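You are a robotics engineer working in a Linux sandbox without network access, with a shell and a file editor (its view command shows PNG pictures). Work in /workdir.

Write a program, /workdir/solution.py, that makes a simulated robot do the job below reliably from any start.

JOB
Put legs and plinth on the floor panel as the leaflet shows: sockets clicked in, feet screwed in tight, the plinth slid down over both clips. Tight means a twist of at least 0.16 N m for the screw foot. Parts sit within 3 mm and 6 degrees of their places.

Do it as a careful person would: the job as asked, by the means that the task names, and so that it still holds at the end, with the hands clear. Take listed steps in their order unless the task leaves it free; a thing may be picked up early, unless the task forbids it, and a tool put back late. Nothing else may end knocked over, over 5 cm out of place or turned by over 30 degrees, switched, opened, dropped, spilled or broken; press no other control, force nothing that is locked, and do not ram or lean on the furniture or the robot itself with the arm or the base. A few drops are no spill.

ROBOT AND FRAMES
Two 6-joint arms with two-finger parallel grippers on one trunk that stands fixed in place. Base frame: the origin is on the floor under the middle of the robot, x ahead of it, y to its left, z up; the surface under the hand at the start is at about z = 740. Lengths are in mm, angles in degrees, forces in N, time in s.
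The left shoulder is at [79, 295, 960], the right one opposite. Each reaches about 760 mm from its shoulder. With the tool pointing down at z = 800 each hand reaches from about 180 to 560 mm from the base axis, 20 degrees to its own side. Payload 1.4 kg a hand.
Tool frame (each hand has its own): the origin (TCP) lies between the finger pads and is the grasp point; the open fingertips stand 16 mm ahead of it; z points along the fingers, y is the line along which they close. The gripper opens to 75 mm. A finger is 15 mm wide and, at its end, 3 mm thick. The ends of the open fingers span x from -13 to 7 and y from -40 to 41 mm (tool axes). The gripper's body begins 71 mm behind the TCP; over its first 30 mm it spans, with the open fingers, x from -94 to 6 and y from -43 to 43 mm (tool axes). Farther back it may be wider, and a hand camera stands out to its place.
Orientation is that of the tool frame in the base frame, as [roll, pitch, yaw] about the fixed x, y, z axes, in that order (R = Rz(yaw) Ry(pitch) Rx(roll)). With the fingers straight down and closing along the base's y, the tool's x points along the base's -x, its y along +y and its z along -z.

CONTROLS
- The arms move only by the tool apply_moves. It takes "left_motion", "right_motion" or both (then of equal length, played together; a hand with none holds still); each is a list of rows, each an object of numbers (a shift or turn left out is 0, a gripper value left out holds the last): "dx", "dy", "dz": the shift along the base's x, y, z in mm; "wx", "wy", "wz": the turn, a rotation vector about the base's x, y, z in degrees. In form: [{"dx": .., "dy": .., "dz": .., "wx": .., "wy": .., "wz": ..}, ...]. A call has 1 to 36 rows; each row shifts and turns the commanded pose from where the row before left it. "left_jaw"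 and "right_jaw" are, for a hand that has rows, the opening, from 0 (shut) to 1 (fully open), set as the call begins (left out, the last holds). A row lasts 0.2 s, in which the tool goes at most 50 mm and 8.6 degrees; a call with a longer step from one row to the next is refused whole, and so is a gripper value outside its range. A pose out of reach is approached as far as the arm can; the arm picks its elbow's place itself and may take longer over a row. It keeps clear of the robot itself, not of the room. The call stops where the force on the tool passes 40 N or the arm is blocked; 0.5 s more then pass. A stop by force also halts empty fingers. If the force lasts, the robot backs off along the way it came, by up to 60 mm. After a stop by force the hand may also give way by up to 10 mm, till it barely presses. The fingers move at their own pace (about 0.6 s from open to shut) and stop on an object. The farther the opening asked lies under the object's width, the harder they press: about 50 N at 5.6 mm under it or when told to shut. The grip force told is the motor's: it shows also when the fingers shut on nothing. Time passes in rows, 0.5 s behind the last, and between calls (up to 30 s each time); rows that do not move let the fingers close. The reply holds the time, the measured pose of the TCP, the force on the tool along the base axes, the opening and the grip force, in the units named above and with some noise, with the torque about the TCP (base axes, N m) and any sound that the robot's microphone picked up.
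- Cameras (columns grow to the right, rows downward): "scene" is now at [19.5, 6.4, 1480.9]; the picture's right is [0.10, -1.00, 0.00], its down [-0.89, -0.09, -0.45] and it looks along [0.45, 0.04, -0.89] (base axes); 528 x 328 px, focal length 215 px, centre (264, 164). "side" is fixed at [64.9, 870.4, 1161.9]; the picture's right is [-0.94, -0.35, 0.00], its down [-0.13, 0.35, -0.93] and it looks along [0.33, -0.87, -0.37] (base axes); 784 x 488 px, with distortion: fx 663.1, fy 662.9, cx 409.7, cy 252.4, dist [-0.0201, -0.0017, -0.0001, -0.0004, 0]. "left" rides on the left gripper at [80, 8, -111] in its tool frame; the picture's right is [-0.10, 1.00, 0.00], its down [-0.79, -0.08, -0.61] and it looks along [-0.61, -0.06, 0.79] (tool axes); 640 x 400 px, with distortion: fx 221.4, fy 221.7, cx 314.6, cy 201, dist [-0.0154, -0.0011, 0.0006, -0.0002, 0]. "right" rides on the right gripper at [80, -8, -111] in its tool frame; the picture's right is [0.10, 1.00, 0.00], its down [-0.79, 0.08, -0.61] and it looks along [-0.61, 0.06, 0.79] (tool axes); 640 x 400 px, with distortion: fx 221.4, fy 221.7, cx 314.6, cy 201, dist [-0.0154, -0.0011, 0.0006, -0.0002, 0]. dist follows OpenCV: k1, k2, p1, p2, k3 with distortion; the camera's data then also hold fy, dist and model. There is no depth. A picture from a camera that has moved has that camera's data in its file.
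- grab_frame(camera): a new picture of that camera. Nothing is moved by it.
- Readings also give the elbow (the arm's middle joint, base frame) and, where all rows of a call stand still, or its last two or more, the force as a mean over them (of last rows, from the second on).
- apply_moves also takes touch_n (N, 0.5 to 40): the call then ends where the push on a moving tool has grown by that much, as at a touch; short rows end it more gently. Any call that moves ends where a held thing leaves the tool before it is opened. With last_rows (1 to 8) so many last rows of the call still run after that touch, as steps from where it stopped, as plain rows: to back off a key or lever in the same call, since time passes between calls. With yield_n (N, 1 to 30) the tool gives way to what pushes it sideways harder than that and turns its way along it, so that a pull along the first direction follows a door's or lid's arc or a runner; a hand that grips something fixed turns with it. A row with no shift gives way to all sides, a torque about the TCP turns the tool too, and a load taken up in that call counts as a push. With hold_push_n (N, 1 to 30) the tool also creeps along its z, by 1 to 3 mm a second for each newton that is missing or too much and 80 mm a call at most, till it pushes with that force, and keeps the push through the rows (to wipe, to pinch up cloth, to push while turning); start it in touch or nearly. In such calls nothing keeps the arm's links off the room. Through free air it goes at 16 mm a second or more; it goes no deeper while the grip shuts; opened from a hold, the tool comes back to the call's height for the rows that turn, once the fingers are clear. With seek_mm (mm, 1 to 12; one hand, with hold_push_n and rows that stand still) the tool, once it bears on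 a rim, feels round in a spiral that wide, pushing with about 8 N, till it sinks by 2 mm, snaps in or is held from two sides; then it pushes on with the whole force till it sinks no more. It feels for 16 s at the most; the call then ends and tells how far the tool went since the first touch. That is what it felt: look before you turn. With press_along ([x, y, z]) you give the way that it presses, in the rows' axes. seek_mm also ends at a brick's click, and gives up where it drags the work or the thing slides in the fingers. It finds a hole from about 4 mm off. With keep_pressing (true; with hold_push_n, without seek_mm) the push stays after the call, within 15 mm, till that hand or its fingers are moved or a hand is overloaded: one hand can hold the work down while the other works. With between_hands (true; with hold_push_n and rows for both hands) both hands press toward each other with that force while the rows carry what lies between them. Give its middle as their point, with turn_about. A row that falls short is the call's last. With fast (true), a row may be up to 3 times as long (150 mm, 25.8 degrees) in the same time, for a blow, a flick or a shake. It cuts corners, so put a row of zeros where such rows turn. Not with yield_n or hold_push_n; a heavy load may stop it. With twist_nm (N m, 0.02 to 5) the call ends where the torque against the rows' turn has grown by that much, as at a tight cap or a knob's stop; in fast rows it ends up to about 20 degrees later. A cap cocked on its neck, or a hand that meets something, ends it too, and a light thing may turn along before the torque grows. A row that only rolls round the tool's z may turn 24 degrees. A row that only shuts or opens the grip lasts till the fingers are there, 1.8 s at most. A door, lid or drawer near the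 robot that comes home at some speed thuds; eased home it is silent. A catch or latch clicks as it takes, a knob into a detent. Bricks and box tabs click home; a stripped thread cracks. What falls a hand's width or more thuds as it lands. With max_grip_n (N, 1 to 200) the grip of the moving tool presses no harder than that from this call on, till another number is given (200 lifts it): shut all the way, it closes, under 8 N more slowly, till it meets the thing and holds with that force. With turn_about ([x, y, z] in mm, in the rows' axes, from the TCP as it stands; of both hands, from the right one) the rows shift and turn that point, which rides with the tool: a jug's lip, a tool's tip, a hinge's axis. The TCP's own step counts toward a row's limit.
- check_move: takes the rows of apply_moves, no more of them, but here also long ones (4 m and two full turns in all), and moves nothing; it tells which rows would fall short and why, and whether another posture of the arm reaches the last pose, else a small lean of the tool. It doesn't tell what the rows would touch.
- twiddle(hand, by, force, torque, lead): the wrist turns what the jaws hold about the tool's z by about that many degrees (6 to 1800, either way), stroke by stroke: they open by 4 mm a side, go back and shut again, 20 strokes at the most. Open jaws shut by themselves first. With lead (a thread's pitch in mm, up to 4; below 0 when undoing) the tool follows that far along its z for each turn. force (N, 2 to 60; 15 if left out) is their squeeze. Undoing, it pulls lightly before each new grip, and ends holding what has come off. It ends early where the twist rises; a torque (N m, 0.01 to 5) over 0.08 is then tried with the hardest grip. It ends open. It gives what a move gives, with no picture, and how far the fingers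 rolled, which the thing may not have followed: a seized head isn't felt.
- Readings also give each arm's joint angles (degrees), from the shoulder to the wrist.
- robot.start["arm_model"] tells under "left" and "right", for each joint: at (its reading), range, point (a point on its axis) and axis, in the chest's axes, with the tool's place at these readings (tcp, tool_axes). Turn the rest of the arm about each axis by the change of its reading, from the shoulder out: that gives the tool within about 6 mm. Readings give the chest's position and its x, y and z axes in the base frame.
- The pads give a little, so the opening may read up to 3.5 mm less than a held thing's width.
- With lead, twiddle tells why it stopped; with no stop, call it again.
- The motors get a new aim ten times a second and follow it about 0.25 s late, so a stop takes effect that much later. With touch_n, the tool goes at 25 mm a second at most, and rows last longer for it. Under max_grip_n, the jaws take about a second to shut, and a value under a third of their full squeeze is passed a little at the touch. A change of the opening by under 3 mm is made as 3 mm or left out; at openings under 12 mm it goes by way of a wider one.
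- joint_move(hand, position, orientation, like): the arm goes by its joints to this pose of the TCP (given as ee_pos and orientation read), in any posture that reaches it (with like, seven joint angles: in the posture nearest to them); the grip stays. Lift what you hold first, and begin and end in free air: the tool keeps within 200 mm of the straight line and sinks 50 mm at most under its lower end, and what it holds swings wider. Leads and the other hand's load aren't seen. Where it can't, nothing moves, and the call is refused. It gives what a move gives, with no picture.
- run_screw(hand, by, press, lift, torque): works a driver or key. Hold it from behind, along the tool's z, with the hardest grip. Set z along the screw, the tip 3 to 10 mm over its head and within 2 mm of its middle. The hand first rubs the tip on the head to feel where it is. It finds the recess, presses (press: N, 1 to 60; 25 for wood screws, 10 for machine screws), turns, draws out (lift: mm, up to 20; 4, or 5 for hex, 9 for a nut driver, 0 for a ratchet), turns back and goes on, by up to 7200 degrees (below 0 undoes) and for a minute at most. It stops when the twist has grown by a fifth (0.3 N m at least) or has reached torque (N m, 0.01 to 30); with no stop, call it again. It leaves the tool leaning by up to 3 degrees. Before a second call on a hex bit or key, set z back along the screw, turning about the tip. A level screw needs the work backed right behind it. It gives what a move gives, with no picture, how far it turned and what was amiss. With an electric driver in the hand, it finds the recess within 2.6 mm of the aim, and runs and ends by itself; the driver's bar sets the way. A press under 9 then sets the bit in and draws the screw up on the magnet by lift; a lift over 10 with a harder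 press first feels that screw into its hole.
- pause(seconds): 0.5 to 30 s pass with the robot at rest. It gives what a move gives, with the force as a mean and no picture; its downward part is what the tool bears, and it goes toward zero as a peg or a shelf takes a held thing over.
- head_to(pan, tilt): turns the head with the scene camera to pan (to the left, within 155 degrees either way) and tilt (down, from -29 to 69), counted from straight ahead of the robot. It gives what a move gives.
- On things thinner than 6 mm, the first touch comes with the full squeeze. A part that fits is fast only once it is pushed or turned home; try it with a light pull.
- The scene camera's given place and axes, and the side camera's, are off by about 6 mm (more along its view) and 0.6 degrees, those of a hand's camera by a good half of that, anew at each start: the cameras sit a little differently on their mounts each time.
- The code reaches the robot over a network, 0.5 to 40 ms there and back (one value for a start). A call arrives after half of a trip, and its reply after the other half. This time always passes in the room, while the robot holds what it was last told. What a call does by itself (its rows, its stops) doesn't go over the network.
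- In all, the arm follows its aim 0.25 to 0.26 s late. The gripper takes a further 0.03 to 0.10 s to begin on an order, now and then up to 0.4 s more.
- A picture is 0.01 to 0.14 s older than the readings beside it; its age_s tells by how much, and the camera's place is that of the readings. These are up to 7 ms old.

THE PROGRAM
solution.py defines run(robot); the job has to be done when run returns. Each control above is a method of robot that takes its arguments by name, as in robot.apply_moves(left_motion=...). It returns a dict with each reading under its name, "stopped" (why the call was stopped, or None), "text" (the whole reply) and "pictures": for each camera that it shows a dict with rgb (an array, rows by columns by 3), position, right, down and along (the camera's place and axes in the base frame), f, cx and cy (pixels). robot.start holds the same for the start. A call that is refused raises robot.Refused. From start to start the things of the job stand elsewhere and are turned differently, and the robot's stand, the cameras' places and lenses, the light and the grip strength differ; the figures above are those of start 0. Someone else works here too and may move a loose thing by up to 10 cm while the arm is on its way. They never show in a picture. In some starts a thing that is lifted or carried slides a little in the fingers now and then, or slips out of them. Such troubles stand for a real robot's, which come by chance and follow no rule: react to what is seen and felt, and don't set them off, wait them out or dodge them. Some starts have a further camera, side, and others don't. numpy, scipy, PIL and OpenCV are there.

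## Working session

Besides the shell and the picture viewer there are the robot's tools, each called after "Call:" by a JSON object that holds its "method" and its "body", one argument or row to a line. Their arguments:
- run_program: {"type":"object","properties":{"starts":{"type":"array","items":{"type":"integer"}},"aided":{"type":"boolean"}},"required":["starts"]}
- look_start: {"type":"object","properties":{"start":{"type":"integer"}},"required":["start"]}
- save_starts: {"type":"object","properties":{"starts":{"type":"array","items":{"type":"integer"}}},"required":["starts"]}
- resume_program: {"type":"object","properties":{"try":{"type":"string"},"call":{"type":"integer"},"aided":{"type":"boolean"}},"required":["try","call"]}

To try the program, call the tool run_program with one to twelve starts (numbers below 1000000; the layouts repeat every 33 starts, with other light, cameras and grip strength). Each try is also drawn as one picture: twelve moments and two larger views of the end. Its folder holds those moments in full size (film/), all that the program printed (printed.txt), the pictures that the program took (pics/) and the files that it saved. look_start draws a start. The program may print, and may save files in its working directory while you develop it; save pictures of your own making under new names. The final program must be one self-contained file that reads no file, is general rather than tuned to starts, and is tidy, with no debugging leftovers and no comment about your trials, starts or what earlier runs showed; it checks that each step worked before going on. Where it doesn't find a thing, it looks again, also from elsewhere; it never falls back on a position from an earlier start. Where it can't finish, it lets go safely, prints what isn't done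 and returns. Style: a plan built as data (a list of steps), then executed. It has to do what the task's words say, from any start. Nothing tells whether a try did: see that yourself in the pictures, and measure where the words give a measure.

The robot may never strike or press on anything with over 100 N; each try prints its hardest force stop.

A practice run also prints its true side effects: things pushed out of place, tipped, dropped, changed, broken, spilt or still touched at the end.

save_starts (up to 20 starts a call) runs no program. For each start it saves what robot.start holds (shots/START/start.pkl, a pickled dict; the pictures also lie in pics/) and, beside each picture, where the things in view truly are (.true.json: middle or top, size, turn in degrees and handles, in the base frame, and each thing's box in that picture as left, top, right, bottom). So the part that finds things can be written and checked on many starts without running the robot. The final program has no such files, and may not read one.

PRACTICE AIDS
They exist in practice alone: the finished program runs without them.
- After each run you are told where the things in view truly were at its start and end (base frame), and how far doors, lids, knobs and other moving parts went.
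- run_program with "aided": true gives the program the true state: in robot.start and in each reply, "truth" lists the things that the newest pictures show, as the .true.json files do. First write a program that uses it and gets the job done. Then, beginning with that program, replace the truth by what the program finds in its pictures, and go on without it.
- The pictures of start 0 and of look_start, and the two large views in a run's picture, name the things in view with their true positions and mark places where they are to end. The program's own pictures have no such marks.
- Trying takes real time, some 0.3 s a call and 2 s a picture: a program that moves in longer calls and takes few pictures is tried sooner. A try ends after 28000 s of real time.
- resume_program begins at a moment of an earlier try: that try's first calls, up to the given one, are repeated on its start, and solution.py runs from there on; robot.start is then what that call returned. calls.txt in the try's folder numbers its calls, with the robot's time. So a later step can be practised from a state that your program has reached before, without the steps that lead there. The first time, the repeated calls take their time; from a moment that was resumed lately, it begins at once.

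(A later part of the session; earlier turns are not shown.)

```bash
cd /workdir; cat src/40_arm.py src/45_room.py src/60_grasps.py
```

```text
# ---------------------------------------------------------------- moving an arm

FULL_OPENING = 75.0
MOST_SAG = 14  # a tool that is farther off its goal is held back by something
ROW_KEYS = ("dx", "dy", "dz", "wx", "wy", "wz")


class Setback(Exception):
    """Something didn't go as planned; another look and another go may mend it."""


class Flaw(Setback):
    """A part is seen to sit wrongly; all else is as it was."""


class Stopped(Setback):
    """The robot ended a move early."""


def rows_needed(a, b, mm, degrees):
    step = step_to(a, b)
    return max(1, math.ceil(np.linalg.norm(step[:3]) / mm), math.ceil(np.linalg.norm(step[3:]) / degrees))


def between(a, b, count):
    """Poses on the straight way from a (left out) to b."""
    return nudged(a, np.outer(np.arange(1, count + 1) / count, step_to(a, b)))


def eased(start, path):
    """The path with a gentle start and end, and a moment at rest."""
    path = np.r_[[start], path]
    count = len(path) - 1
    times = [0.3, *np.arange(0.9, count - 0.9), count - 0.55, count - 0.15, count, count]
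    return np.array([np.interp(times, range(count + 1), column) for column in path.T]).T


class Arm:
    """One arm. joints is where it has got to, aim where it was last told to go."""

    def __init__(self, robot, name, side):
        self.robot, self.name, self.side, self.sounds = robot, name, side, []
        self.note(robot.start)
        stated_camera = View(robot.start["pictures"][name]).stated
        self.build = Build(side, inverse(read_pose(side, self.joints)) @ stated_camera)
        self.aim, self.astray = self.joints, False  # astray: since a stop, the aim is only roughly known
        self.white = None  # the panel's colour in its camera

    def note(self, reply):
        def value(key):
            return np.array(reply[f"{self.name}_{key}"], float)

        axes = Rotation.from_euler("xyz", value("orientation"), True).as_matrix()
        self.joints = read_joints(self.side, pose(value("ee_pos"), axes))
        self.opening, self.force, self.torque = float(value("opening")), value("force"), value("torque")
        self.sounds += [reply["heard"]] if reply.get("heard") else []
        self.reply = reply

    @property
    def tool(self):
        return self.build.tool(self.joints)

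    @property
    def aimed(self):
        return self.build.tool(self.aim)

    def distance_to(self, tool):
        return np.linalg.norm(tool[:3, 3] - self.tool[:3, 3])

    def play(self, path, opening=None, **options):
        """Send the aim through a list of joint readings, one to a row."""
        if joint_room(np.array(path)).min() < -12:
            raise Setback(f"the {self.name} arm can't reach that far")
        if opening is not None:
            options[f"{self.name}_jaw"] = float(np.clip(opening / FULL_OPENING, 0, 1))
        for first in range(0, len(path), 36):
            piece = within_limits(np.array(path[first:first + 36]))
            poses = read_pose(self.side, np.r_[[self.aim], piece])
            rows = []
            for a, b in zip(poses, poses[1:]):
                count = rows_needed(a, b, *np.multiply((48, 8.3), 3 if options.get("fast") else 1))
                rows += [dict(zip(ROW_KEYS, (step_to(a, b) / count).round(4).tolist()))] * count
            for start in range(0, len(rows), 36):
                self.note(self.robot.apply_moves(**{f"{self.name}_motion": rows[start:start + 36]}, **options))
                if self.reply["stopped"] or "out of reach" in self.reply["text"]:
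                    lead = self.build.strain(self.joints, self.tool[:3, 3], -self.force, -self.torque)
                    self.aim, self.astray = self.joints + lead * (np.linalg.norm(self.force) > 5), True
                    raise Stopped(f"the {self.name} arm was stopped: {self.reply['stopped'] or 'out of reach'}")
            self.aim = piece[-1]

    def renew_aim(self):
        """In free air, give the robot the aim as a pose, not as a step."""
        tool = read_pose(self.side, self.aim)
        angles = Rotation.from_matrix(tool[:3, :3]).as_euler("xyz", True)
        with contextlib.suppress(self.robot.Refused):
            self.note(self.robot.joint_move(hand=self.name, position=tool[:3, 3].tolist(), orientation=angles.tolist(),
                                            like=np.insert(self.aim, 2, 0).tolist()))
            self.astray = bool(self.reply["stopped"])

    def straight(self, goal, mm=25, degrees=6):
        """The path on which the aim goes straight to a tool pose."""
        return self.build.joints(between(self.aimed, goal, rows_needed(self.aimed, goal, mm, degrees)))

    def line(self, goal, mm=25, degrees=6, **options):
        self.play(eased(self.aim, self.straight(goal, mm, degrees)), **options)

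    def settle(self, goal, tolerance=1.0, tries=3):
        """In free air, take out what sag and friction have left between the tool and its goal."""
        for _ in range(tries):
            if not tolerance < np.linalg.norm(step_to(self.tool, goal) * (1, 1, 0.5, 1, 1, 1)) < MOST_SAG:
                break
            self.play([self.aim + self.build.joints(goal) - self.joints])

    def relax(self):
        """Take all push off the tool."""
        self.play(np.linspace(self.aim, self.joints, 2 + int(np.abs(self.aim - self.joints).max() / 2.5))[1:])
        self.play([self.joints])

    def set_fingers(self, opening, **options):
        self.play([self.aim], opening, **options)

    def look(self):
        view = View(self.robot.grab_frame(camera=self.name)["pictures"][self.name])
        view.joints = read_joints(self.side, view.stated @ inverse(self.build.stated_mount))
        view.arm, view.opening = self, self.opening
        self.joints = view.joints
        return self.place_camera(view)

    def place_camera(self, view):
        view.camera = self.build.camera(view.joints)
        view.tool = self.build.tool(view.joints)
        view.covers = [(hand_shape(round(view.opening)), view.tool)]
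        return view
# ---------------------------------------------------------------- keeping clear

FAR = 40.0
BASE_PLATE = Shape([box((-200, 160), (-445, 445), (600, 882))], spacing=500)
LEAFLET = Shape([np.r_[box((-12, 200), (-227, 227), (0,)), box((153, 200), (-227, 227), (270,))]], spacing=500)
TRAY_CLUTTER_Z = 766.0


@functools.cache
def hand_points(opening):
    """Points on the fingertips, and on the rest of the hand."""
    tips = np.concatenate(both_fingers(surface_points(FINGER_TIP, 7), opening))
    finger = np.r_[surface_points(FINGER, 14), surface_points(FINGER_BACK, 16)]
    rest = [*both_fingers(finger[finger[:, 2] < -12], opening),
            surface_points(PALM, 26), surface_points(CAMERA_STALK, 22)]
    return tips, np.concatenate(rest)


def gaps(points, obstacles):
    """For each cloud of points (n x m x 3), how near it comes to the obstacles."""
    flat = points.reshape(-1, 3)
    least = np.full(len(flat), FAR * 2)
    for shape, place in obstacles:
        corners = carry(place, shape.corners)
        near = np.arange(len(flat))
        for axis in (2, 0, 1):
            values = flat[near, axis]
            near = near[(values > corners[:, axis].min() - FAR * 2) & (values < corners[:, axis].max() + FAR * 2)]
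        for first in range(0, len(near), 5000):
            some = near[first:first + 5000]
            least[some] = np.minimum(least[some], shape.distance(carry(inverse(place), flat[some])))
    return least.reshape(points.shape[:-1]).min(-1)


def clearance(arm, joints, opening, obstacles):
    """How far the fingertips, and how far hand and forearm, keep from table and obstacles."""
    tools, places = arm.build.links(joints)
    _, elbow, knuckle, wrist = places.swapaxes(0, 1)
    tips, rest = (carry(tools, points) for points in hand_points(round(opening)))
    links = np.stack([wrist, wrist + 45 * tools[:, :3, 2], knuckle, (2 * knuckle + elbow) / 3], 1)
    tip_gap = np.minimum(gaps(tips, obstacles), tips[..., 2].min(1) - TABLE_Z + 2)
    over_tray = rest[..., 2].min(1) - TRAY_Z
    rest_gap = np.minimum(gaps(rest, obstacles), np.maximum(over_tray - 8.5, over_tray / 3))
    link_gap = np.minimum(gaps(links, obstacles), links[..., 2].min(1) - TRAY_CLUTTER_Z) - 42
    return np.minimum(tip_gap, FAR), np.minimum(np.minimum(rest_gap, link_gap), FAR - 5)


def lifted(arm, joints, level):
    """Joints that bring the tool up to a level: straight up while it reaches, then by the shoulder."""
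    tool = arm.build.tool(joints)
    rise = max(0.0, level - tool[2, 3])
    for share in (1, 0.75, 0.5, 0.25, 0):
        result = arm.build.joints(raised(tool, rise * share))
        if joint_room(result) > 2:
            break
    lever = np.hypot(tool[0, 3] - 80, tool[1, 3] - 300 * arm.side)
    return result - np.degrees(rise * (1 - share) / lever) * np.eye(6)[1]


def joint_path(arm, stops, mm=36, degrees=7):
    """Rows from one set of joint readings to the next, in none of which the tool goes farther than that."""
    path = []
    for a, b in zip(stops, stops[1:]):
        poses = arm.build.tool(np.linspace(a, b, 7))
        steps = np.array([step_to(p, q) for p, q in zip(poses, poses[1:])])
        count = 6 * (np.linalg.norm(steps.reshape(-1, 2, 3), axis=2) / (mm, degrees)).max()
        path += list(np.linspace(a, b, math.ceil(count) + 1)[1:])
    return np.array(path or [stops[-1]])


def route(arm, goal, obstacles, opening, load=None, margin=18):
    """A path of joint readings to the goal, as low as it can go clear of everything."""
    options = []
    for level in (0, 830, 860, 890, 920, 950, 980, 1020):
        stops = [arm.aim, lifted(arm, arm.aim, level), lifted(arm, goal, level), goal]
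        path = np.r_[[arm.aim], joint_path(arm, stops, 14, 4)]
        room = np.minimum(*clearance(arm, path, opening, obstacles))
        if load is not None:
            points = carry(arm.build.tool(path), load)
            room = np.minimum(room, np.minimum(gaps(points, obstacles), points[..., 2].min(1) - TRAY_CLUTTER_Z))
        places = arm.build.tool(path)[:, :3, 3]
        aside = np.linalg.norm(places[:, None, :2] - places[[0, -1], :2], axis=2)
        wanted = np.minimum(margin, (room[[0, -1]] - 2 + 0.3 * aside).min(1))
        options.append(((room - wanted).min(), level, stops))
        if options[-1][0] >= 0:
            break
    return eased(arm.aim, joint_path(arm, max(options)[2]))


def travel(arm, goal, obstacles, opening=FULL_OPENING):
    """Take an empty hand to the goal's joint readings."""
    arm.play(route(arm, goal, obstacles, max(opening, arm.opening)), opening)
    if arm.astray:
        arm.renew_aim()


def body_of(arm):
    """An arm as obstacles to the other."""
    tools, places = arm.build.links(arm.joints)
    cube = box(*[(-36, 36)] * 3)
    limbs = [np.r_[cube + a, cube + b] for a, b in itertools.pairwise([*places[0, 1:], carry(tools[0], (-44, 0, -120))])]
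    return [(hand_shape(round(arm.opening)), tools[0]), (Shape([CAMERA_STALK], spacing=500), tools[0]),
            (Shape(limbs, spacing=500), pose())]


def viewpoints(arm, marks, obstacles, count, facing=UP, pool=0.25, seed=0, screens=()):
    """Postures from which the hand's camera sees marks on a face well. Of the best share, the most unlike."""
    x, y, _ = marks.mean(0)
    low, high = (max(235, x - 300), y - 300, 890, -80, -20, -35), (max(300, x + 40), y + 300, 1000, 80, 45, 35)
    draws = np.random.default_rng(seed).uniform(low, high, (4000, 6))
    joints = arm.build.joints(np.array([shifted(pointing(*d[3:]), d[:3]) for d in draws if d[1] * arm.side > -100]))
    joints = joints[(joint_room(joints) > 6) & (joints[:, 1] > -28)]  # folded up further, it is in its own way
    joints = joints[np.minimum(*clearance(arm, joints, FULL_OPENING, obstacles)) >= 30]
    merits = []
    for tool in arm.build.tool(joints):
        camera = tool @ arm.build.mount
        local = carry(inverse(camera), marks)
        shown = (np.abs(local[:, :2]) < local[:, 2:] * (1.25, 0.8)).all(1)
        shown &= ~hand_shape(75).hides(carry(inverse(tool), marks), arm.build.mount[:3, 3], 3)
        for shape, place in screens:
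            shown &= ~shape.hides(carry(inverse(place), marks), carry(inverse(place), camera[:3, 3]), 3)
        merits.append(shown @ ((camera[:3, 3] - marks) @ facing / np.linalg.norm(local, axis=1) ** 1.3))
    joints = joints[np.argsort(merits)[::-1][:max(10, int(len(joints) * pool))]]
    chosen = list(joints[:1])
    while 0 < len(chosen) < count:
        chosen.append(joints[np.linalg.norm(joints[:, None] - chosen, axis=2).min(1).argmax()])
    ordered = [arm.aim]
    while chosen:
        ordered.append(chosen.pop(int(np.linalg.norm(chosen - ordered[-1], axis=1).argmin())))
    return ordered[1:]
# ---------------------------------------------------------------- choosing grasps

PICK_LIFT = 35
REGRASP_COST = 6.0


@dataclass(eq=False)
class Grasps:
    """Tool poses in a part's frame, the part's width between the fingers, and what speaks against each."""

    tools: np.ndarray
    widths: np.ndarray
    costs: np.ndarray


@dataclass
class Site:
    """A pose of a part, how far it has to be free to rise from there, and whether it is to be pressed there."""

    place: np.ndarray
    lift: float = PICK_LIFT
    pressed: bool = False


def opening_for(width):
    return min(FULL_OPENING, width + 20)


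def grasps_at(point, width, ahead, yaws, pitches, cost=0.0, corner=0):
    """Grasps that have a point that far ahead of the TCP; leaning, they rise by the fingertip's corner."""
    return [(pose(point + UP * corner * abs(math.sin(math.radians(pitch)))) @ pointing(yaw, pitch) @ pose((0, 0, -ahead)),
             width, cost + min(abs(pitch - 5), 75) / 30) for yaw in yaws for pitch in pitches]


def tab_cost(tool):
    """What speaks against a grasp on a clip's ring: a finger that would brush the tab, or a tab out of sight."""
    tips = np.concatenate([hand_points(opening)[0] for opening in (42, 52, 62)])
    if CLIP_TAB.distance(carry(tool, tips)).min() < 4:
        return np.inf
    eye = np.array([80.0, 0, -111])
    hidden = hand_shape(42).hides(carry(inverse(tool), CLIP_TAB.corners), eye, 1)
    hidden |= TUBE.hides(CLIP_TAB.corners + UP * 20, carry(tool, eye) + UP * 20, 1)
    return 2.5 * hidden.mean()


@functools.cache
def grasps_on(kind):
    leans, all_round = range(-30, 71, 5), range(0, 360, 15)
    if kind is SOCKETS:
        entries = grasps_at(UP * (PLATE + 3), 38, 16, range(30, 360, 60), leans, corner=6)
        entries += grasps_at(UP * 18, 38, 10, range(30, 360, 60), range(-90, 121, 10), cost=3)
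    elif kind is TUBES:
        entries = grasps_at(UP * 66, 33, 6, all_round, range(-170, 181, 10))
        entries += grasps_at(UP * 36, 33, 6, all_round, range(-165, 181, 15), cost=1)
        entries += grasps_at(UP * 82, 33, 11, all_round, range(40, 71, 5), cost=3)
        entries += grasps_at(UP * 26, 33, 11, all_round, range(110, 141, 5), cost=3)
    elif kind is CLIPS:
        leans = [*range(-30, 40, 5), *range(40, 53, 2), 55, 60, 65]
        entries = [(tool, width, cost + tab_cost(tool))
                   for tool, width, cost in grasps_at(UP * 3, 42, 16, range(0, 360, 10), leans, corner=5)]
        entries += grasps_at(np.array([0, 8, 3]), 58, 16, (0, 180), leans, cost=3, corner=5)
    elif kind is FEET:
        entries = grasps_at(UP * (FOOT_HEIGHT - DISC), 54, 16, all_round, leans, corner=5)
        entries += grasps_at(UP * (FOOT_HEIGHT - DISC / 2), 54, 8, all_round, range(-165, 181, 15), cost=3)
    else:
        entries = [entry for x in range(-60, 61, 20) for entry in
                   grasps_at(np.array([x, BOARD / 2, 80]), BOARD, 0, (0, 180), range(-40, 61, 5), cost=abs(x) / 12)]
        entries += [entry for x in (-105, 105) for yaw, sign in ((90, 1), (270, -1)) for entry in
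                    grasps_at(np.array([x, -4.5, 36]), 29, 16, (yaw,), sign * np.arange(40, 91, 5), cost=4)]
    tools, widths, costs = map(np.array, zip(*entries))
    free = np.isfinite(costs)
    for width in np.unique(widths):
        for opening in (width + 7, opening_for(width)):
            tips, rest = (gaps(carry(tools, points), [(kind.shape, pose())]) for points in hand_points(round(opening)))
            free &= (widths != width) | ((tips > 0) & (rest > 2))
    return Grasps(tools[free], widths[free], costs[free])


def hover_of(tools, lift):
    return raised(tools, lift) @ pose((0, 0, -30))


def approach_joints(arm, tools, lift):
    return [arm.build.joints(t) for t in (tools, raised(tools, lift), hover_of(tools, lift))]


def lag_under(arm, joints, point, force):
    """How far the tool trails its aim as it presses down on a point."""
    aim = joints + arm.build.strain(joints, point, -UP * force)
    refused = 4 * max(0, -joint_room(aim))
    refused += 3 * max(0, 10 - BASE_PLATE.distance(carry(read_pose(arm.side, aim), CAMERA_STALK)).min())
    return np.linalg.norm(arm.build.tool(aim)[:3, 3] - arm.build.tool(joints)[:3, 3]) + refused


def reach_costs(arm, tools, site):
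    """How awkward it is for the arm to come down to each of these tool poses (inf: it can't)."""
    costs = np.full(len(tools), np.inf)
    distance = np.hypot(tools[:, 0, 3] - 60, tools[:, 1, 3] - 300 * arm.side)
    some = (tools[:, 2, 2] < 0.1) & (np.abs(tools[:, 2, 1]) < 0.88) & (distance < 780)
    stages = approach_joints(arm, tools[some], site.lift)
    joints, room = stages[0], np.min([joint_room(joints) for joints in stages], axis=0)
    awkward = ((joints[:, 4] - 90) / 60) ** 2 + (joints[:, 5] / 110) ** 2 + 12 / np.maximum(room, 1)
    awkward += np.maximum(50 - joints[:, 2], 0) / 15 + np.maximum(distance[some] - 430, 0) / 60
    for k in np.flatnonzero((room > 4) & site.pressed):
        awkward[k] += (lag_under(arm, joints[k], site.place[:3, 3], 30) / 95) ** 4
    costs[some] = np.where(room > 4, awkward, np.inf)
    return costs


def crowding(arm, tools, widths, lift, obstacles):
    """What the nearness of other things adds to the cost of each tool pose (inf: the hand would touch)."""
    costs = np.zeros(len(tools))
    for width in np.unique(widths):
        some = widths == width
        stages = approach_joints(arm, tools[some], lift)
        tips, rest = np.min([clearance(arm, stages[0], width, obstacles),
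                             *(clearance(arm, joints, opening_for(width), obstacles) for joints in stages)], axis=0)
        costs[some] = np.where((tips > 0.5) & (rest > 1), 6 / np.maximum(tips + 2, 1) + 25 / np.maximum(rest, 1), np.inf)
    return costs


@dataclass
class Move:
    """The first hop of a part's way: who takes it how, and where to. last: that is where it is to end."""

    cost: float
    arm: Arm
    grasp: np.ndarray
    width: float
    goal: np.ndarray
    last: bool
    scoop: "Scoop" = None


def cheapest_chain(costs, own, ends):
    """Hops (site, grasp, site) from site 0 to one of the sites 1 to ends, by a table of site and grasp costs."""
    reached, chains = np.r_[0, np.full(len(costs) - 1, np.inf)], [[]] * len(costs)
    best = np.inf, []
    for hop in range(3):
        leaving = reached[:, None] + costs
        origins = leaving.argmin(0)
        arriving = leaving.min(0) + own + REGRASP_COST * (hop > 0) + costs
        chains = [chains[origins[grasp]] + [(origins[grasp], grasp, site)] for site, grasp in enumerate(arriving.argmin(1))]
        reached = arriving.min(1)
        end = 1 + reached[1:ends + 1].argmin()
        if reached[end] < best[0]:
            best = reached[end], chains[end]
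        reached[:ends + 1] = np.inf
    return best


def best_move(arms, grasps, sites, ends, obstacles, holder=None):
    """The sites are: where the part is, then so many ends, then where it may be set down between.

    holder: the arm that has the part in the last of the grasps already."""
    size, hope = len(grasps.costs), 1.5  # hope: the crowding that is assumed till it has been worked out
    own = np.tile(grasps.costs, 2)
    costs = hope + np.array([np.concatenate([reach_costs(arm, site.place @ grasps.tools, site) for arm in arms])
                             for site in sites], np.float32)
    known = ~np.isfinite(costs)
    if holder:
        costs[0], known[0] = np.inf, True
        costs[0, (arms.index(holder) + 1) * size - 1] = 0
    for _ in range(400):
        total, chain = cheapest_chain(costs, own, ends)
        if not chain:
            return None
        if all(known[a, grasp] and known[b, grasp] for a, grasp, b in chain):
            _, grasp, site = chain[0]
            return Move(total, arms[grasp // size], grasps.tools[grasp % size], grasps.widths[grasp % size],
                        sites[site].place, site <= ends)
        for a, grasp, b in chain:
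            first = grasp // size * size
            for site in (a, b):
                ranks = np.where(known[site], np.inf, costs[a] + costs[b] + own)[first:first + size]
                some = np.argsort(ranks)[:min(np.isfinite(ranks).sum(), 150 if site == 0 else 30)]
                costs[site, first + some] += crowding(arms[grasp // size], sites[site].place @ grasps.tools[some],
                                                      grasps.widths[some], sites[site].lift, obstacles) - hope
                known[site, first + some] = True
    return None
```

```bash
cd /workdir; cat src/65_bench.py src/70_holding.py
```

```text
# ---------------------------------------------------------------- knowing what is where

LOOKOUTS = ((470, 230, 930, 0, 25), (360, 230, 920, 0, 0), (260, 240, 930, 0, -12),
            (270, 450, 930, 10, -12), (370, 450, 920, 0, 0), (470, 430, 930, 0, 25))  # x, y, z, yaw, pitch
PARKING = (270, 430, 960, 20, 5)
RESTING_SPOTS = ((0, -10), (0, -85), (0, 55), (-85, -10), (85, -10))  # on the panel, between the legs
UNSEEN_THINGS = Shape([box((150, 900), (-700, 700), (700, 858))], spacing=900)
BUMP = Shape([box((-7, 7), (-7, 7), (-30, 0))], spacing=50)


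def posture(arm, x, y, z, yaw, pitch):
    return arm.build.joints(shifted(pointing(yaw * arm.side, pitch), (x, y * arm.side, z)))


def leg_slots(kind, count=4):
    return [Slot(f"{kind.name} {k + 1}", kind, spot) for k, spot in enumerate(LEG_PLACES[:count])]


def centre_of(part):
    return carry(part.place, part.kind.middle)


def gap_from(kind, place, obstacles):
    return gaps(carry(place, kind.shape.points[::3])[None], obstacles)[0]


class Bench:
    """The two arms, and what is known of the panel and the parts."""

    def __init__(self, robot):
        self.robot = robot
        self.arms = [Arm(robot, "left", 1), Arm(robot, "right", -1)]
        self.panel = self.leaflet = self.hold = None
        self.loose, self.bumps, self.setbacks = [], [], 0
        self.calibrated = self.surveyed = self.inspected = False
        self.plinth_slot = Slot("the plinth", PLINTHS, (0, LEG_PLACES[0][1] + TAB_END + 1.5))
        self.slots = [*leg_slots(SOCKETS), *leg_slots(TUBES), *leg_slots(CLIPS, 2), self.plinth_slot, *leg_slots(FEET)]

    def other(self, arm):
        return self.arms[arm is self.arms[0]]

    @property
    def parts(self):
        return self.loose + [slot.part for slot in self.slots if slot.part]

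    def things(self, but=None):
        """Shapes and poses of the parts."""
        return [(part.kind.shape, part.place) for part in self.parts if part is not but]

    def obstacles(self, but=None, wary=False):
        """wary: things may stand where they aren't known to."""
        obstacles = [(BASE_PLATE, pose()), *self.bumps, *self.things(but)]
        if self.panel is not None:
            obstacles += [(PANEL, self.panel), (LEAFLET, self.leaflet)]
        return obstacles + [(UNSEEN_THINGS, pose())] * wary

    def missing(self):
        counts = {kind: kind.count - sum(part.kind is kind for part in self.parts) for kind in KINDS}
        return {kind: count for kind, count in counts.items() if count}

    def entered_by(self, part):
        return [slot for slot in self.slots if slot.kind is part.kind and slot.has_entered(self.panel, part.place)]

    def over_panel(self, part, margin=0):
        return np.abs(carry(inverse(self.panel), centre_of(part))[:2]).max() < 150 + margin

    def in_the_way(self, slot):
        room = [(slot.kind.shape, slot.poses(self.panel)[0])]
        others = [part for part in self.loose if slot not in self.entered_by(part)]
        near = [part for part in others if gap_from(part.kind, part.place, room) < 14]
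        return [part for part in near if not part.kind is slot.kind is PLINTHS]

    def unseat(self, slot):
        self.loose.append(slot.part)
        slot.part, slot.fast = None, False

    # -- moving empty hands

    def go(self, arm, joints, opening=FULL_OPENING, wary=False):
        travel(arm, joints, self.obstacles(wary=wary) + body_of(self.other(arm)), opening)

    def park(self, arm, wary=False):
        goal = posture(arm, *PARKING)
        if np.abs(arm.aim - goal).max() > 2:
            self.go(arm, goal, wary=wary)

    def watch(self, arm, marks, facing, screens=()):
        """Post a hand where its camera sees marks past the screens."""
        postures = viewpoints(arm, marks, self.obstacles() + body_of(self.other(arm)), 1, facing, screens=screens)
        if not postures:
            raise Setback(f"there is no room for the {arm.name} hand's camera")
        self.go(arm, postures[0])

    def pictures(self, arm, postures):
        self.park(self.other(arm), wary=True)
        for joints in postures:
            with contextlib.suppress(Stopped):
                self.go(arm, joints, wary=True)
            yield arm.look()

    def pictures_of(self, arm, marks, count, pool):
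        return self.pictures(arm, viewpoints(arm, marks, self.obstacles(wary=True), count, pool=pool, seed=self.setbacks))

    def lookout_pictures(self, arm):
        """Pictures of the table on the arm's side; after each setback, from somewhat other places."""
        spread = np.array([25, 45, 0, 20, 4]) * bool(self.setbacks)
        lookouts = LOOKOUTS + np.random.default_rng(self.setbacks).uniform(-spread, spread, (len(LOOKOUTS), 5))
        postures = [posture(arm, *lookout) for lookout in lookouts]
        return list(self.pictures(arm, [joints for joints in postures if joint_room(joints) > 1]))

    # -- the panel

    def calibrate(self):
        """Find the panel, and by it the errors of both arms. Gives the pictures that were taken."""
        for arm in self.arms:
            self.park(arm, wary=True)
        for pan, tilt in ((0, 62), (12, 55), (-12, 68)):
            self.robot.head_to(pan=pan - 3 * self.setbacks, tilt=tilt - 2 * self.setbacks)
            view = View(self.robot.grab_frame(camera="scene")["pictures"]["scene"])
            panel = find_panel(view)
            leaflet = None if panel is None else find_leaflet(view, panel)
            if leaflet is not None:
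                break
        if panel is None:
            raise Setback("the floor panel wasn't found")
        self.panel = panel
        self.leaflet = pose((panel[0, 3] + 280, panel[1, 3], TABLE_Z)) if leaflet is None else leaflet
        calibration, views = Calibration(self.arms, panel), []
        for arm in self.arms:
            sighted = 0
            for count in (8, 13):
                if sighted < 6:
                    for view in self.pictures_of(arm, carry(calibration.panel, PANEL_MARKS), count, 0.25):
                        sighted += bool(calibration.add(view))
                        views.append(view)
            if sighted < 6:
                raise Setback(f"the {arm.name} hand's camera didn't make out the floor panel")
            views += self.lookout_pictures(arm)
        self.panel = calibration.panel
        for view in views:
            view.arm.place_camera(view)
        for arm in self.arms:
            arm.white = panel_white([view for view in views if view.arm is arm], self.panel)
        self.calibrated = True
        return views

    def move_panel(self, seen):
        panel = pose((*seen[:2, 3], PANEL_Z), (0, 0, heading(seen[:, 0])))
        for slot in self.slots:
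            if slot.part:
                slot.part.place = panel @ inverse(self.panel) @ slot.part.place
        self.panel = panel

    def measure_panel(self, view, but=None):
        """The panel's pose as one picture has it: what is left of the arm's errors shifts it as it does all else there."""
        marks = tuple(slot for slot in self.slots if slot.kind in (SOCKETS, TUBES) and slot.part not in (None, but))
        others = [(part.kind.shape, part.place) for part in self.parts if all(slot.part is not part for slot in marks)]
        seen = see_panel(panel_with(marks), self.panel, [view], others)
        if seen is None:
            raise Setback("the floor panel isn't where it was")
        self.move_panel(seen)
        return seen

    # -- the parts

    def best_fit(self, part, guesses, views, slack, alikes):
        """The best fit about the guesses; with alikes, also about what looks like that."""
        kind, others = part.kind, self.things(part)

        def best_of(fit, starts):
            rivals = [locate_part(kind, start, views, doubt(slack, start), others, 8) for start in starts]
            return likeliest(kind, [fit, *rivals], views, others, 0.2 if kind is PLINTHS else 0.03)

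        fit = best_of(locate_part(kind, guesses[0], views, doubt(slack, guesses[0]), others, 30), guesses[1:])
        return best_of(fit, look_alikes(kind, fit.place, views, others)) if alikes else fit

    def confirm(self, part, views, least=0.43, spread=1.0):
        """Refine a loose part's pose by pictures. Tells whether it is there."""
        kind, guesses, entered = part.kind, [part.place], self.entered_by(part)
        slack = (4, 4, 2.5, 1, 1, 2) if kind is PLINTHS else (4, 4, 2.5, 3, 3, 20 if kind is TUBES else 6)
        if entered:
            height = part.place[2, 3] - PANEL_Z - kind.seat
            heights = np.arange(-THREAD_LENGTH * (kind is FEET), max(height, 1), 6)
            guesses += [raised(part.place, other - height) for other in heights]
        fit = self.best_fit(part, guesses, views, spread * np.array(slack), kind is CLIPS or not entered)
        colour = np.clip(contour_score(kind, fit.place[None], views, 2.5)[0], 0, 0.5)
        there = fit.support + 0.3 * colour > least and fit.seen > 15
        if there:
            sunk = PANEL_Z - lowest(kind, fit.place)
            part.place = raised(fit.place, sunk * (0 < sunk < 6 and self.over_panel(part) and not entered))
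        return there

    def sits(self, slot, views, panel, leeway, unseen=False):
        """Whether the pictures show the slot's part in its place. unseen: the answer if it is hidden in them."""
        kind, seat = slot.kind, slot.nearest(panel, slot.part.place)
        slack = (2, 2, 2, 0.7, 0.7, 0.7) if kind is PLINTHS else (2.5, 2.5, 3.5, 2, 2, 4)
        stuck = [raised(seat, kind.entry * share) for share in (0.5, 1) if kind is TUBES]
        fit = self.best_fit(slot.part, [seat, *stuck], views, slack, kind in (TUBES, CLIPS))
        return unseen if fit.seen < 20 else fit.support > 0.33 / leeway and slot.holds(seat, fit.place, leeway)

    def check(self, slot, arm):
        """See that a part which has been let go sits as it should."""
        part = slot.part
        if slot.kind is CLIPS:
            tubes = [(TUBE, other.place) for other in self.parts if other.kind is TUBES]
            self.watch(arm, carry(slot.nearest(self.panel, part.place), CLIP_TAB.corners), UP, tubes)
        view = arm.look()
        leeway = 1 + 0.5 * (slot.kind is FEET) + slot.fast + 0.25 * slot.doubts
        if not self.sits(slot, [view], self.measure_panel(view, part), leeway, unseen=slot.fast):
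            slot.doubts += 1
            self.unseat(slot)
            raise (Flaw if self.confirm(part, [view]) else Setback)(f"{slot.name} doesn't sit as it should")
        part.place = slot.nearest(self.panel, part.place)

    def look_over_panel(self):
        """Find the panel again. Gives the pictures."""
        views = [view for arm in self.arms for view in self.pictures_of(arm, carry(self.panel, PANEL_MARKS), 3, 0.25)]
        seen = see_panel(PANEL, self.panel, views, self.things())
        if seen is None:
            seen = seek_panel(tuple(slot for slot in self.slots if slot.part), self.panel, views)
        if seen is None:
            raise Setback("the floor panel wasn't found again")
        self.move_panel(seen)
        return views

    def all_still_in(self, views):
        """Whether the uppermost parts on the panel sit as they should. Any that doesn't counts as loose again."""
        count = len(self.loose)
        for index, slot in reversed(list(enumerate(self.slots))):
            upper = [later for later in self.slots[index + 1:] if later.part and later.spot == slot.spot]
            hung = slot.kind is CLIPS and self.plinth_slot.part
            if slot.done and not upper and not self.sits(slot, views, self.panel, 6 if hung else 2, unseen=True):
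                for undone in (slot, self.plinth_slot) if hung else (slot,):
                    self.unseat(undone)
        return len(self.loose) == count

    def find_dropped_in(self, views):
        """A part that has left the fingers over its place may have slid in by itself."""
        for slot in self.slots:
            begun = slot.tried and not slot.part and not any(slot in self.entered_by(part) for part in self.loose)
            if begun and slot.kind in self.missing():
                part = Part(slot.kind, raised(slot.poses(self.panel)[0], slot.kind.entry - 4))
                if self.confirm(part, best_views(part.kind, views, centre_of(part), self.things()), 0.56):
                    self.loose.append(part)

    def find_loose(self, views):
        """Find all parts that aren't in yet; what the pictures leave in doubt is looked at from nearer."""
        self.loose = [part for part in self.loose
                      if self.confirm(part, best_views(part.kind, views, centre_of(part), self.things(part)), 0.56)]
        self.find_dropped_in(views)
        visited = []
        for least, closer in ((0.97, True), (0.85, True), (0.7, False)):
            found = find_parts(self.missing(), views, self.panel, self.leaflet, self.things())
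            self.loose += [part for merit, part in found if merit > least]
            for kind, count in self.missing().items() if closer else ():
                spots = [centre_of(part) for merit, part in found if part.kind is kind and merit <= least]
                spots += colour_peaks(kind.colour, views, self.leaflet)
                fresh = (spot for spot in spots if all(np.linalg.norm(spot - other) > 60 for other in visited)
                         and gaps(spot[None, None], [(LEAFLET, self.leaflet), *self.things()])[0] > 8)
                for spot in itertools.islice(fresh, count):
                    visited.append(spot)
                    marks = spot + ring(120 if kind is PLINTHS else 40, 0, 8)
                    views = views + list(self.pictures_of(self.arms[int(spot[1] < 0)], marks, 2, 0.04))

    def survey(self):
        if self.calibrated:
            near = self.look_over_panel()
            views = near + [view for arm in self.arms[::-1] for view in self.lookout_pictures(arm)]
        else:
            views = near = self.calibrate()
        self.find_loose(views)
        if not self.all_still_in(near):
            self.find_loose(views)
        self.surveyed = True

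    def inspect(self):
        self.surveyed = self.inspected = self.all_still_in(self.look_over_panel())

    # -- planning moves

    def resting_sites(self, part):
        """Where a part can be set down: on the panel, out of the way of all that is to go on it."""
        kind = part.kind
        others = self.things(part) + [(slot.kind.shape, slot.poses(self.panel)[0]) for slot in self.slots if not slot.part]
        turns = [turn(stand) for stand in kind.stands]
        spots = list(carry(self.panel, np.c_[RESTING_SPOTS, np.zeros(len(RESTING_SPOTS))]))
        if kind is TUBES and abs(tilt_of(part.place) - 90) < 20:
            axis = part.place[:3, 2]
            turns = [*turns[:1], turn(unit(np.cross(UP, axis)) * (90 - tilt_of(part.place))) @ part.place[:3, :3]]
        if kind is PLINTHS:
            others = self.things(part)
            if abs(tilt_of(part.place) - 90) < 8 and lowest(kind, part.place) < TABLE_Z + 5:
                spots.append(np.r_[centre_of(part)[:2], TABLE_Z])
        sites = []
        for spot, axes, yaw in itertools.product(spots, turns, range(0, 360, 30)):
            axes = turn(UP * (yaw + heading(self.panel[:, 0]))) @ axes
            place = pose(spot - axes @ kind.middle, axes)
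            place = raised(place, spot[2] - lowest(kind, place))
            overhang = np.abs(carry(inverse(self.panel) @ place, kind.shape.corners)[:, :2]).max() - 150
            if gap_from(kind, place, others) > 20 and (overhang < 15 or spot[2] == TABLE_Z):
                sites.append(Site(place))
        return sites

    def plan_move(self, part, ends, regrasp=True):
        """The first hop on a part's best way to one of the ends; with regrasp, also by way of rests."""
        grasps, hold = grasps_on(part.kind), self.hold
        chance = np.random.default_rng(self.setbacks).uniform(0, min(self.setbacks, 2), len(grasps.costs))
        grasps = Grasps(grasps.tools, grasps.widths, grasps.costs + chance)
        if hold:
            held = inverse(hold.inside) @ pose((0, 0, -2.5))  # fingers that reach too far down may touch
            grasps = Grasps(np.r_[grasps.tools, [held]], np.r_[grasps.widths, hold.width], np.r_[grasps.costs, 0])
        sites = [Site(part.place), *ends, *(self.resting_sites(part) if regrasp else ())]
        return best_move(self.arms, grasps, sites, len(ends), self.obstacles(part), hold and hold.arm) if ends else None
# ---------------------------------------------------------------- holding a part

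NO_FORCE = np.zeros(3)


class Hold:
    """A part in a hand. inside is its pose in the tool's frame; caught, it is in its place and can't be carried off."""

    def __init__(self, bench, part, move):
        self.bench, self.arm, self.part, self.width = bench, move.arm, part, move.width
        self.source, inside = part.place, inverse(self.arm.tool) @ part.place
        self.inside = shifted(inside, (0, -(inside @ move.grasp)[1, 3], 0))
        self.trim, self.caught = np.zeros(6), False

    @property
    def place(self):
        return self.arm.tool @ self.inside

    @property
    def firm(self):
        return -5.5 < self.arm.opening - self.width < 4

    def height_over(self, seat):
        return self.place[2, 3] - seat[2, 3]

    def joints_at(self, places):
        return self.arm.build.joints(places @ inverse(self.inside))

    def aim_for(self, place, force=NO_FORCE):
        """The aim that brings the part to a place, bears its weight and has it push with a force."""
        kind, joints = self.part.kind, self.joints_at(place)
        return joints + self.trim + self.arm.build.strain(joints, carry(place, kind.middle), force + UP * kind.weight)

    def play(self, path, **options):
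        self.arm.play(path, **options)
        if not self.firm:
            raise Setback(f"the {self.part.kind.name} has slipped from the fingers")

    def carry_to(self, place):
        self.trim = np.zeros(6)
        load = carry(self.inside, self.part.kind.shape.points[::5])
        self.play(route(self.arm, self.aim_for(place), self.bench.obstacles(self.part), self.width, load))

    def glide(self, place, force=NO_FORCE, mm=8):
        """Move the part straight to a place."""
        count = rows_needed(self.place, place, mm, 4)
        path = self.joints_at(np.r_[[self.place], between(self.place, place, count)])
        leads = np.linspace(self.arm.aim - path[0], self.aim_for(place, force) - path[-1], count + 1)
        self.play(eased(self.arm.aim, (path + leads)[1:]))

    def settle(self, place):
        self.arm.settle(place @ inverse(self.inside), tries=2)
        self.trim = self.trim + self.arm.aim - self.aim_for(place)

    def stir(self, place, force, swings):
        """Push the part toward a place while it swings to and fro by each of the steps in turn."""
        steps = np.concatenate([np.outer(np.sin(np.arange(1, 9) * np.pi / 4), swing) for swing in swings])
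        shares = np.minimum(np.arange(1, len(steps) + 1) / 3, 1)
        middles = self.arm.aim + np.outer(shares, self.aim_for(place, force) - self.arm.aim)
        self.play(middles + self.joints_at(nudged(place, steps)) - self.joints_at(place))

    def look(self, spread=1.0, watcher=None):
        """Find how the part lies in the fingers, by the hand's own camera or the other's. Gives the picture."""
        kind, view = self.part.kind, (watcher or self.arm).look()
        if watcher:
            self.play([self.arm.aim])
            view.covers.append((hand_shape(round(self.width)), self.arm.tool))
        tool, place = self.arm.tool, self.place
        lever = place[:3, 3] - carry(tool, (0, 0, 8))
        slack = np.array((3, 3, 3, 1, 2, 1) if kind is PLINTHS else (3, 1.5, 3, 2, 7, 6))
        others = self.bench.things(self.part)

        def fitted(guess, width, tries):
            return locate_part(kind, guess, [view], doubt(width * slack, tool, lever), others, tries)

        fit = fitted(place, spread, int(15 + 20 * spread))
        if kind is PLINTHS and not watcher and spread <= 1:  # seen end on, from very near: only a clear fit counts
            self.inside = inverse(tool) @ fit.place if fit.support > 0.6 and fit.seen > 30 else self.inside
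            return view
        rivals = [fitted(raised(fit.place, -slide), 0.7, 3) for slide in (6, 12, 18, 24)]
        if spread >= 1:
            rivals += [fitted(guess, 0.7, 3) for guess in turned_alikes(kind, fit.place, [view], others)]
        if fit.support < 0.45:
            rivals += [fitted(place, 3, 75), *(fitted(raised(place, -slide), 1, 15) for slide in (10, 20))]
        fit = likeliest(kind, [fit, *(rival for rival in rivals if rival.support > 0.42)], [view], others, 0.05)
        if fit.support < 0.3:
            raise Setback(f"the {kind.name} can't be made out in the fingers")
        self.inside = inverse(tool) @ fit.place
        return view

    def sight(self, slot, seat, spread=1.0, watcher=None):
        """Measure the part and the panel in one picture. Gives the seat as it is seen there."""
        view = self.look(spread, watcher)
        self.part.place = self.place
        return slot.nearest(self.bench.measure_panel(view), seat)

    def let_go(self, lift=PICK_LIFT):
        arm = self.arm
        arm.relax()
        self.part.place = self.place
        arm.set_fingers(opening_for(self.width))
        self.bench.hold = None
        if self.part.kind is PLINTHS:  # it topples at a touch
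            arm.line(arm.aimed @ pose((0, 0, -15)), 5)
        withdraw(arm, lift)


def withdraw(arm, lift=PICK_LIFT):
    """Take open fingers up and away from what is between them."""
    tool = arm.aimed
    path = arm.build.joints(np.r_[between(tool, raised(tool, lift), math.ceil(lift / 12)), [hover_of(tool, lift)]])
    reachable = list(itertools.takewhile(lambda joints: joint_room(joints) > 0, path))
    arm.play(eased(arm.aim, reachable or [arm.aim]))


def come_over(bench, part, move, replan):
    """Bring a hand over a part and look at it, till the grasp that suits what is seen is at hand."""
    for _ in range(4):
        arm, tool = move.arm, part.place @ move.grasp
        bench.park(bench.other(arm))
        bench.go(arm, arm.build.joints(hover_of(tool, PICK_LIFT)), opening_for(move.width))
        if not bench.confirm(part, [arm.look()]):
            raise Setback(f"the {part.kind.name} isn't where it was")
        seen = part.place @ move.grasp
        cost = crowding(arm, seen[None], np.array([move.width]), PICK_LIFT, bench.obstacles(part))[0]
        if np.abs(step_to(tool, seen)).max() < 6 and np.isfinite(cost):
            return move
        move = replan()
        if move is None:
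            break
    raise Setback(f"no sure grasp on the {part.kind.name} was found")


def come_down(bench, arm, tool):
    """Lower open fingers to a tool pose from over it."""
    arm.line(raised(tool, PICK_LIFT))
    arm.line(raised(tool, 2), 10)
    arm.settle(tool)
    miss = arm.tool[:3, 3] - tool[:3, 3]
    if np.hypot(*miss[:2]) > 4 or miss[2] > 4:
        tips = carry(arm.tool, np.concatenate(both_fingers(np.array([[1, 1.5, 16]]), arm.opening)))
        bench.bumps += [(BUMP, pose(tip)) for tip in tips if tip[2] < TRAY_CLUTTER_Z + 5]
        withdraw(arm)
        raise Setback("something is in the fingers' way")


def take(bench, part, move):
    """Come down on a part from over it, and grip it."""
    arm = move.arm
    come_down(bench, arm, part.place @ move.grasp)
    tool = arm.tool
    arm.set_fingers(0, max_grip_n=200)
    hold = Hold(bench, part, move)
    if not hold.firm or arm.distance_to(tool) > 7:
        arm.set_fingers(opening_for(move.width))
        withdraw(arm)
        raise Setback(f"the {part.kind.name} wasn't gripped as meant")
    bench.hold = hold
    return hold


def lift_off(hold, spread=1.0):
    heights = [PICK_LIFT, PICK_LIFT + TABLE_Z - lowest(hold.part.kind, hold.place),
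               *(slot.kind.entry + 15 for slot in hold.bench.entered_by(hold.part))]
    hold.glide(raised(hold.place, max(heights)), mm=10)
    hold.look(spread)
    hold.part.place = hold.place


def set_down(hold, place):
    """Stand the part at a place, let go, and see how it has come to rest."""
    hold.carry_to(raised(place, PICK_LIFT))
    with contextlib.suppress(Setback):
        hold.look(0.5)
    hold.glide(raised(place, 8))
    hold.settle(raised(place, 8))
    hold.glide(raised(place, -1), -UP * 2, mm=4)
    if hold.height_over(place) > 4:
        hold.glide(raised(place, -1), -UP * 6, mm=4)
    hold.let_go()
    if not hold.bench.confirm(hold.part, [hold.arm.look()], spread=2):
        raise Setback(f"the {hold.part.kind.name} didn't stay where it was set down")
```

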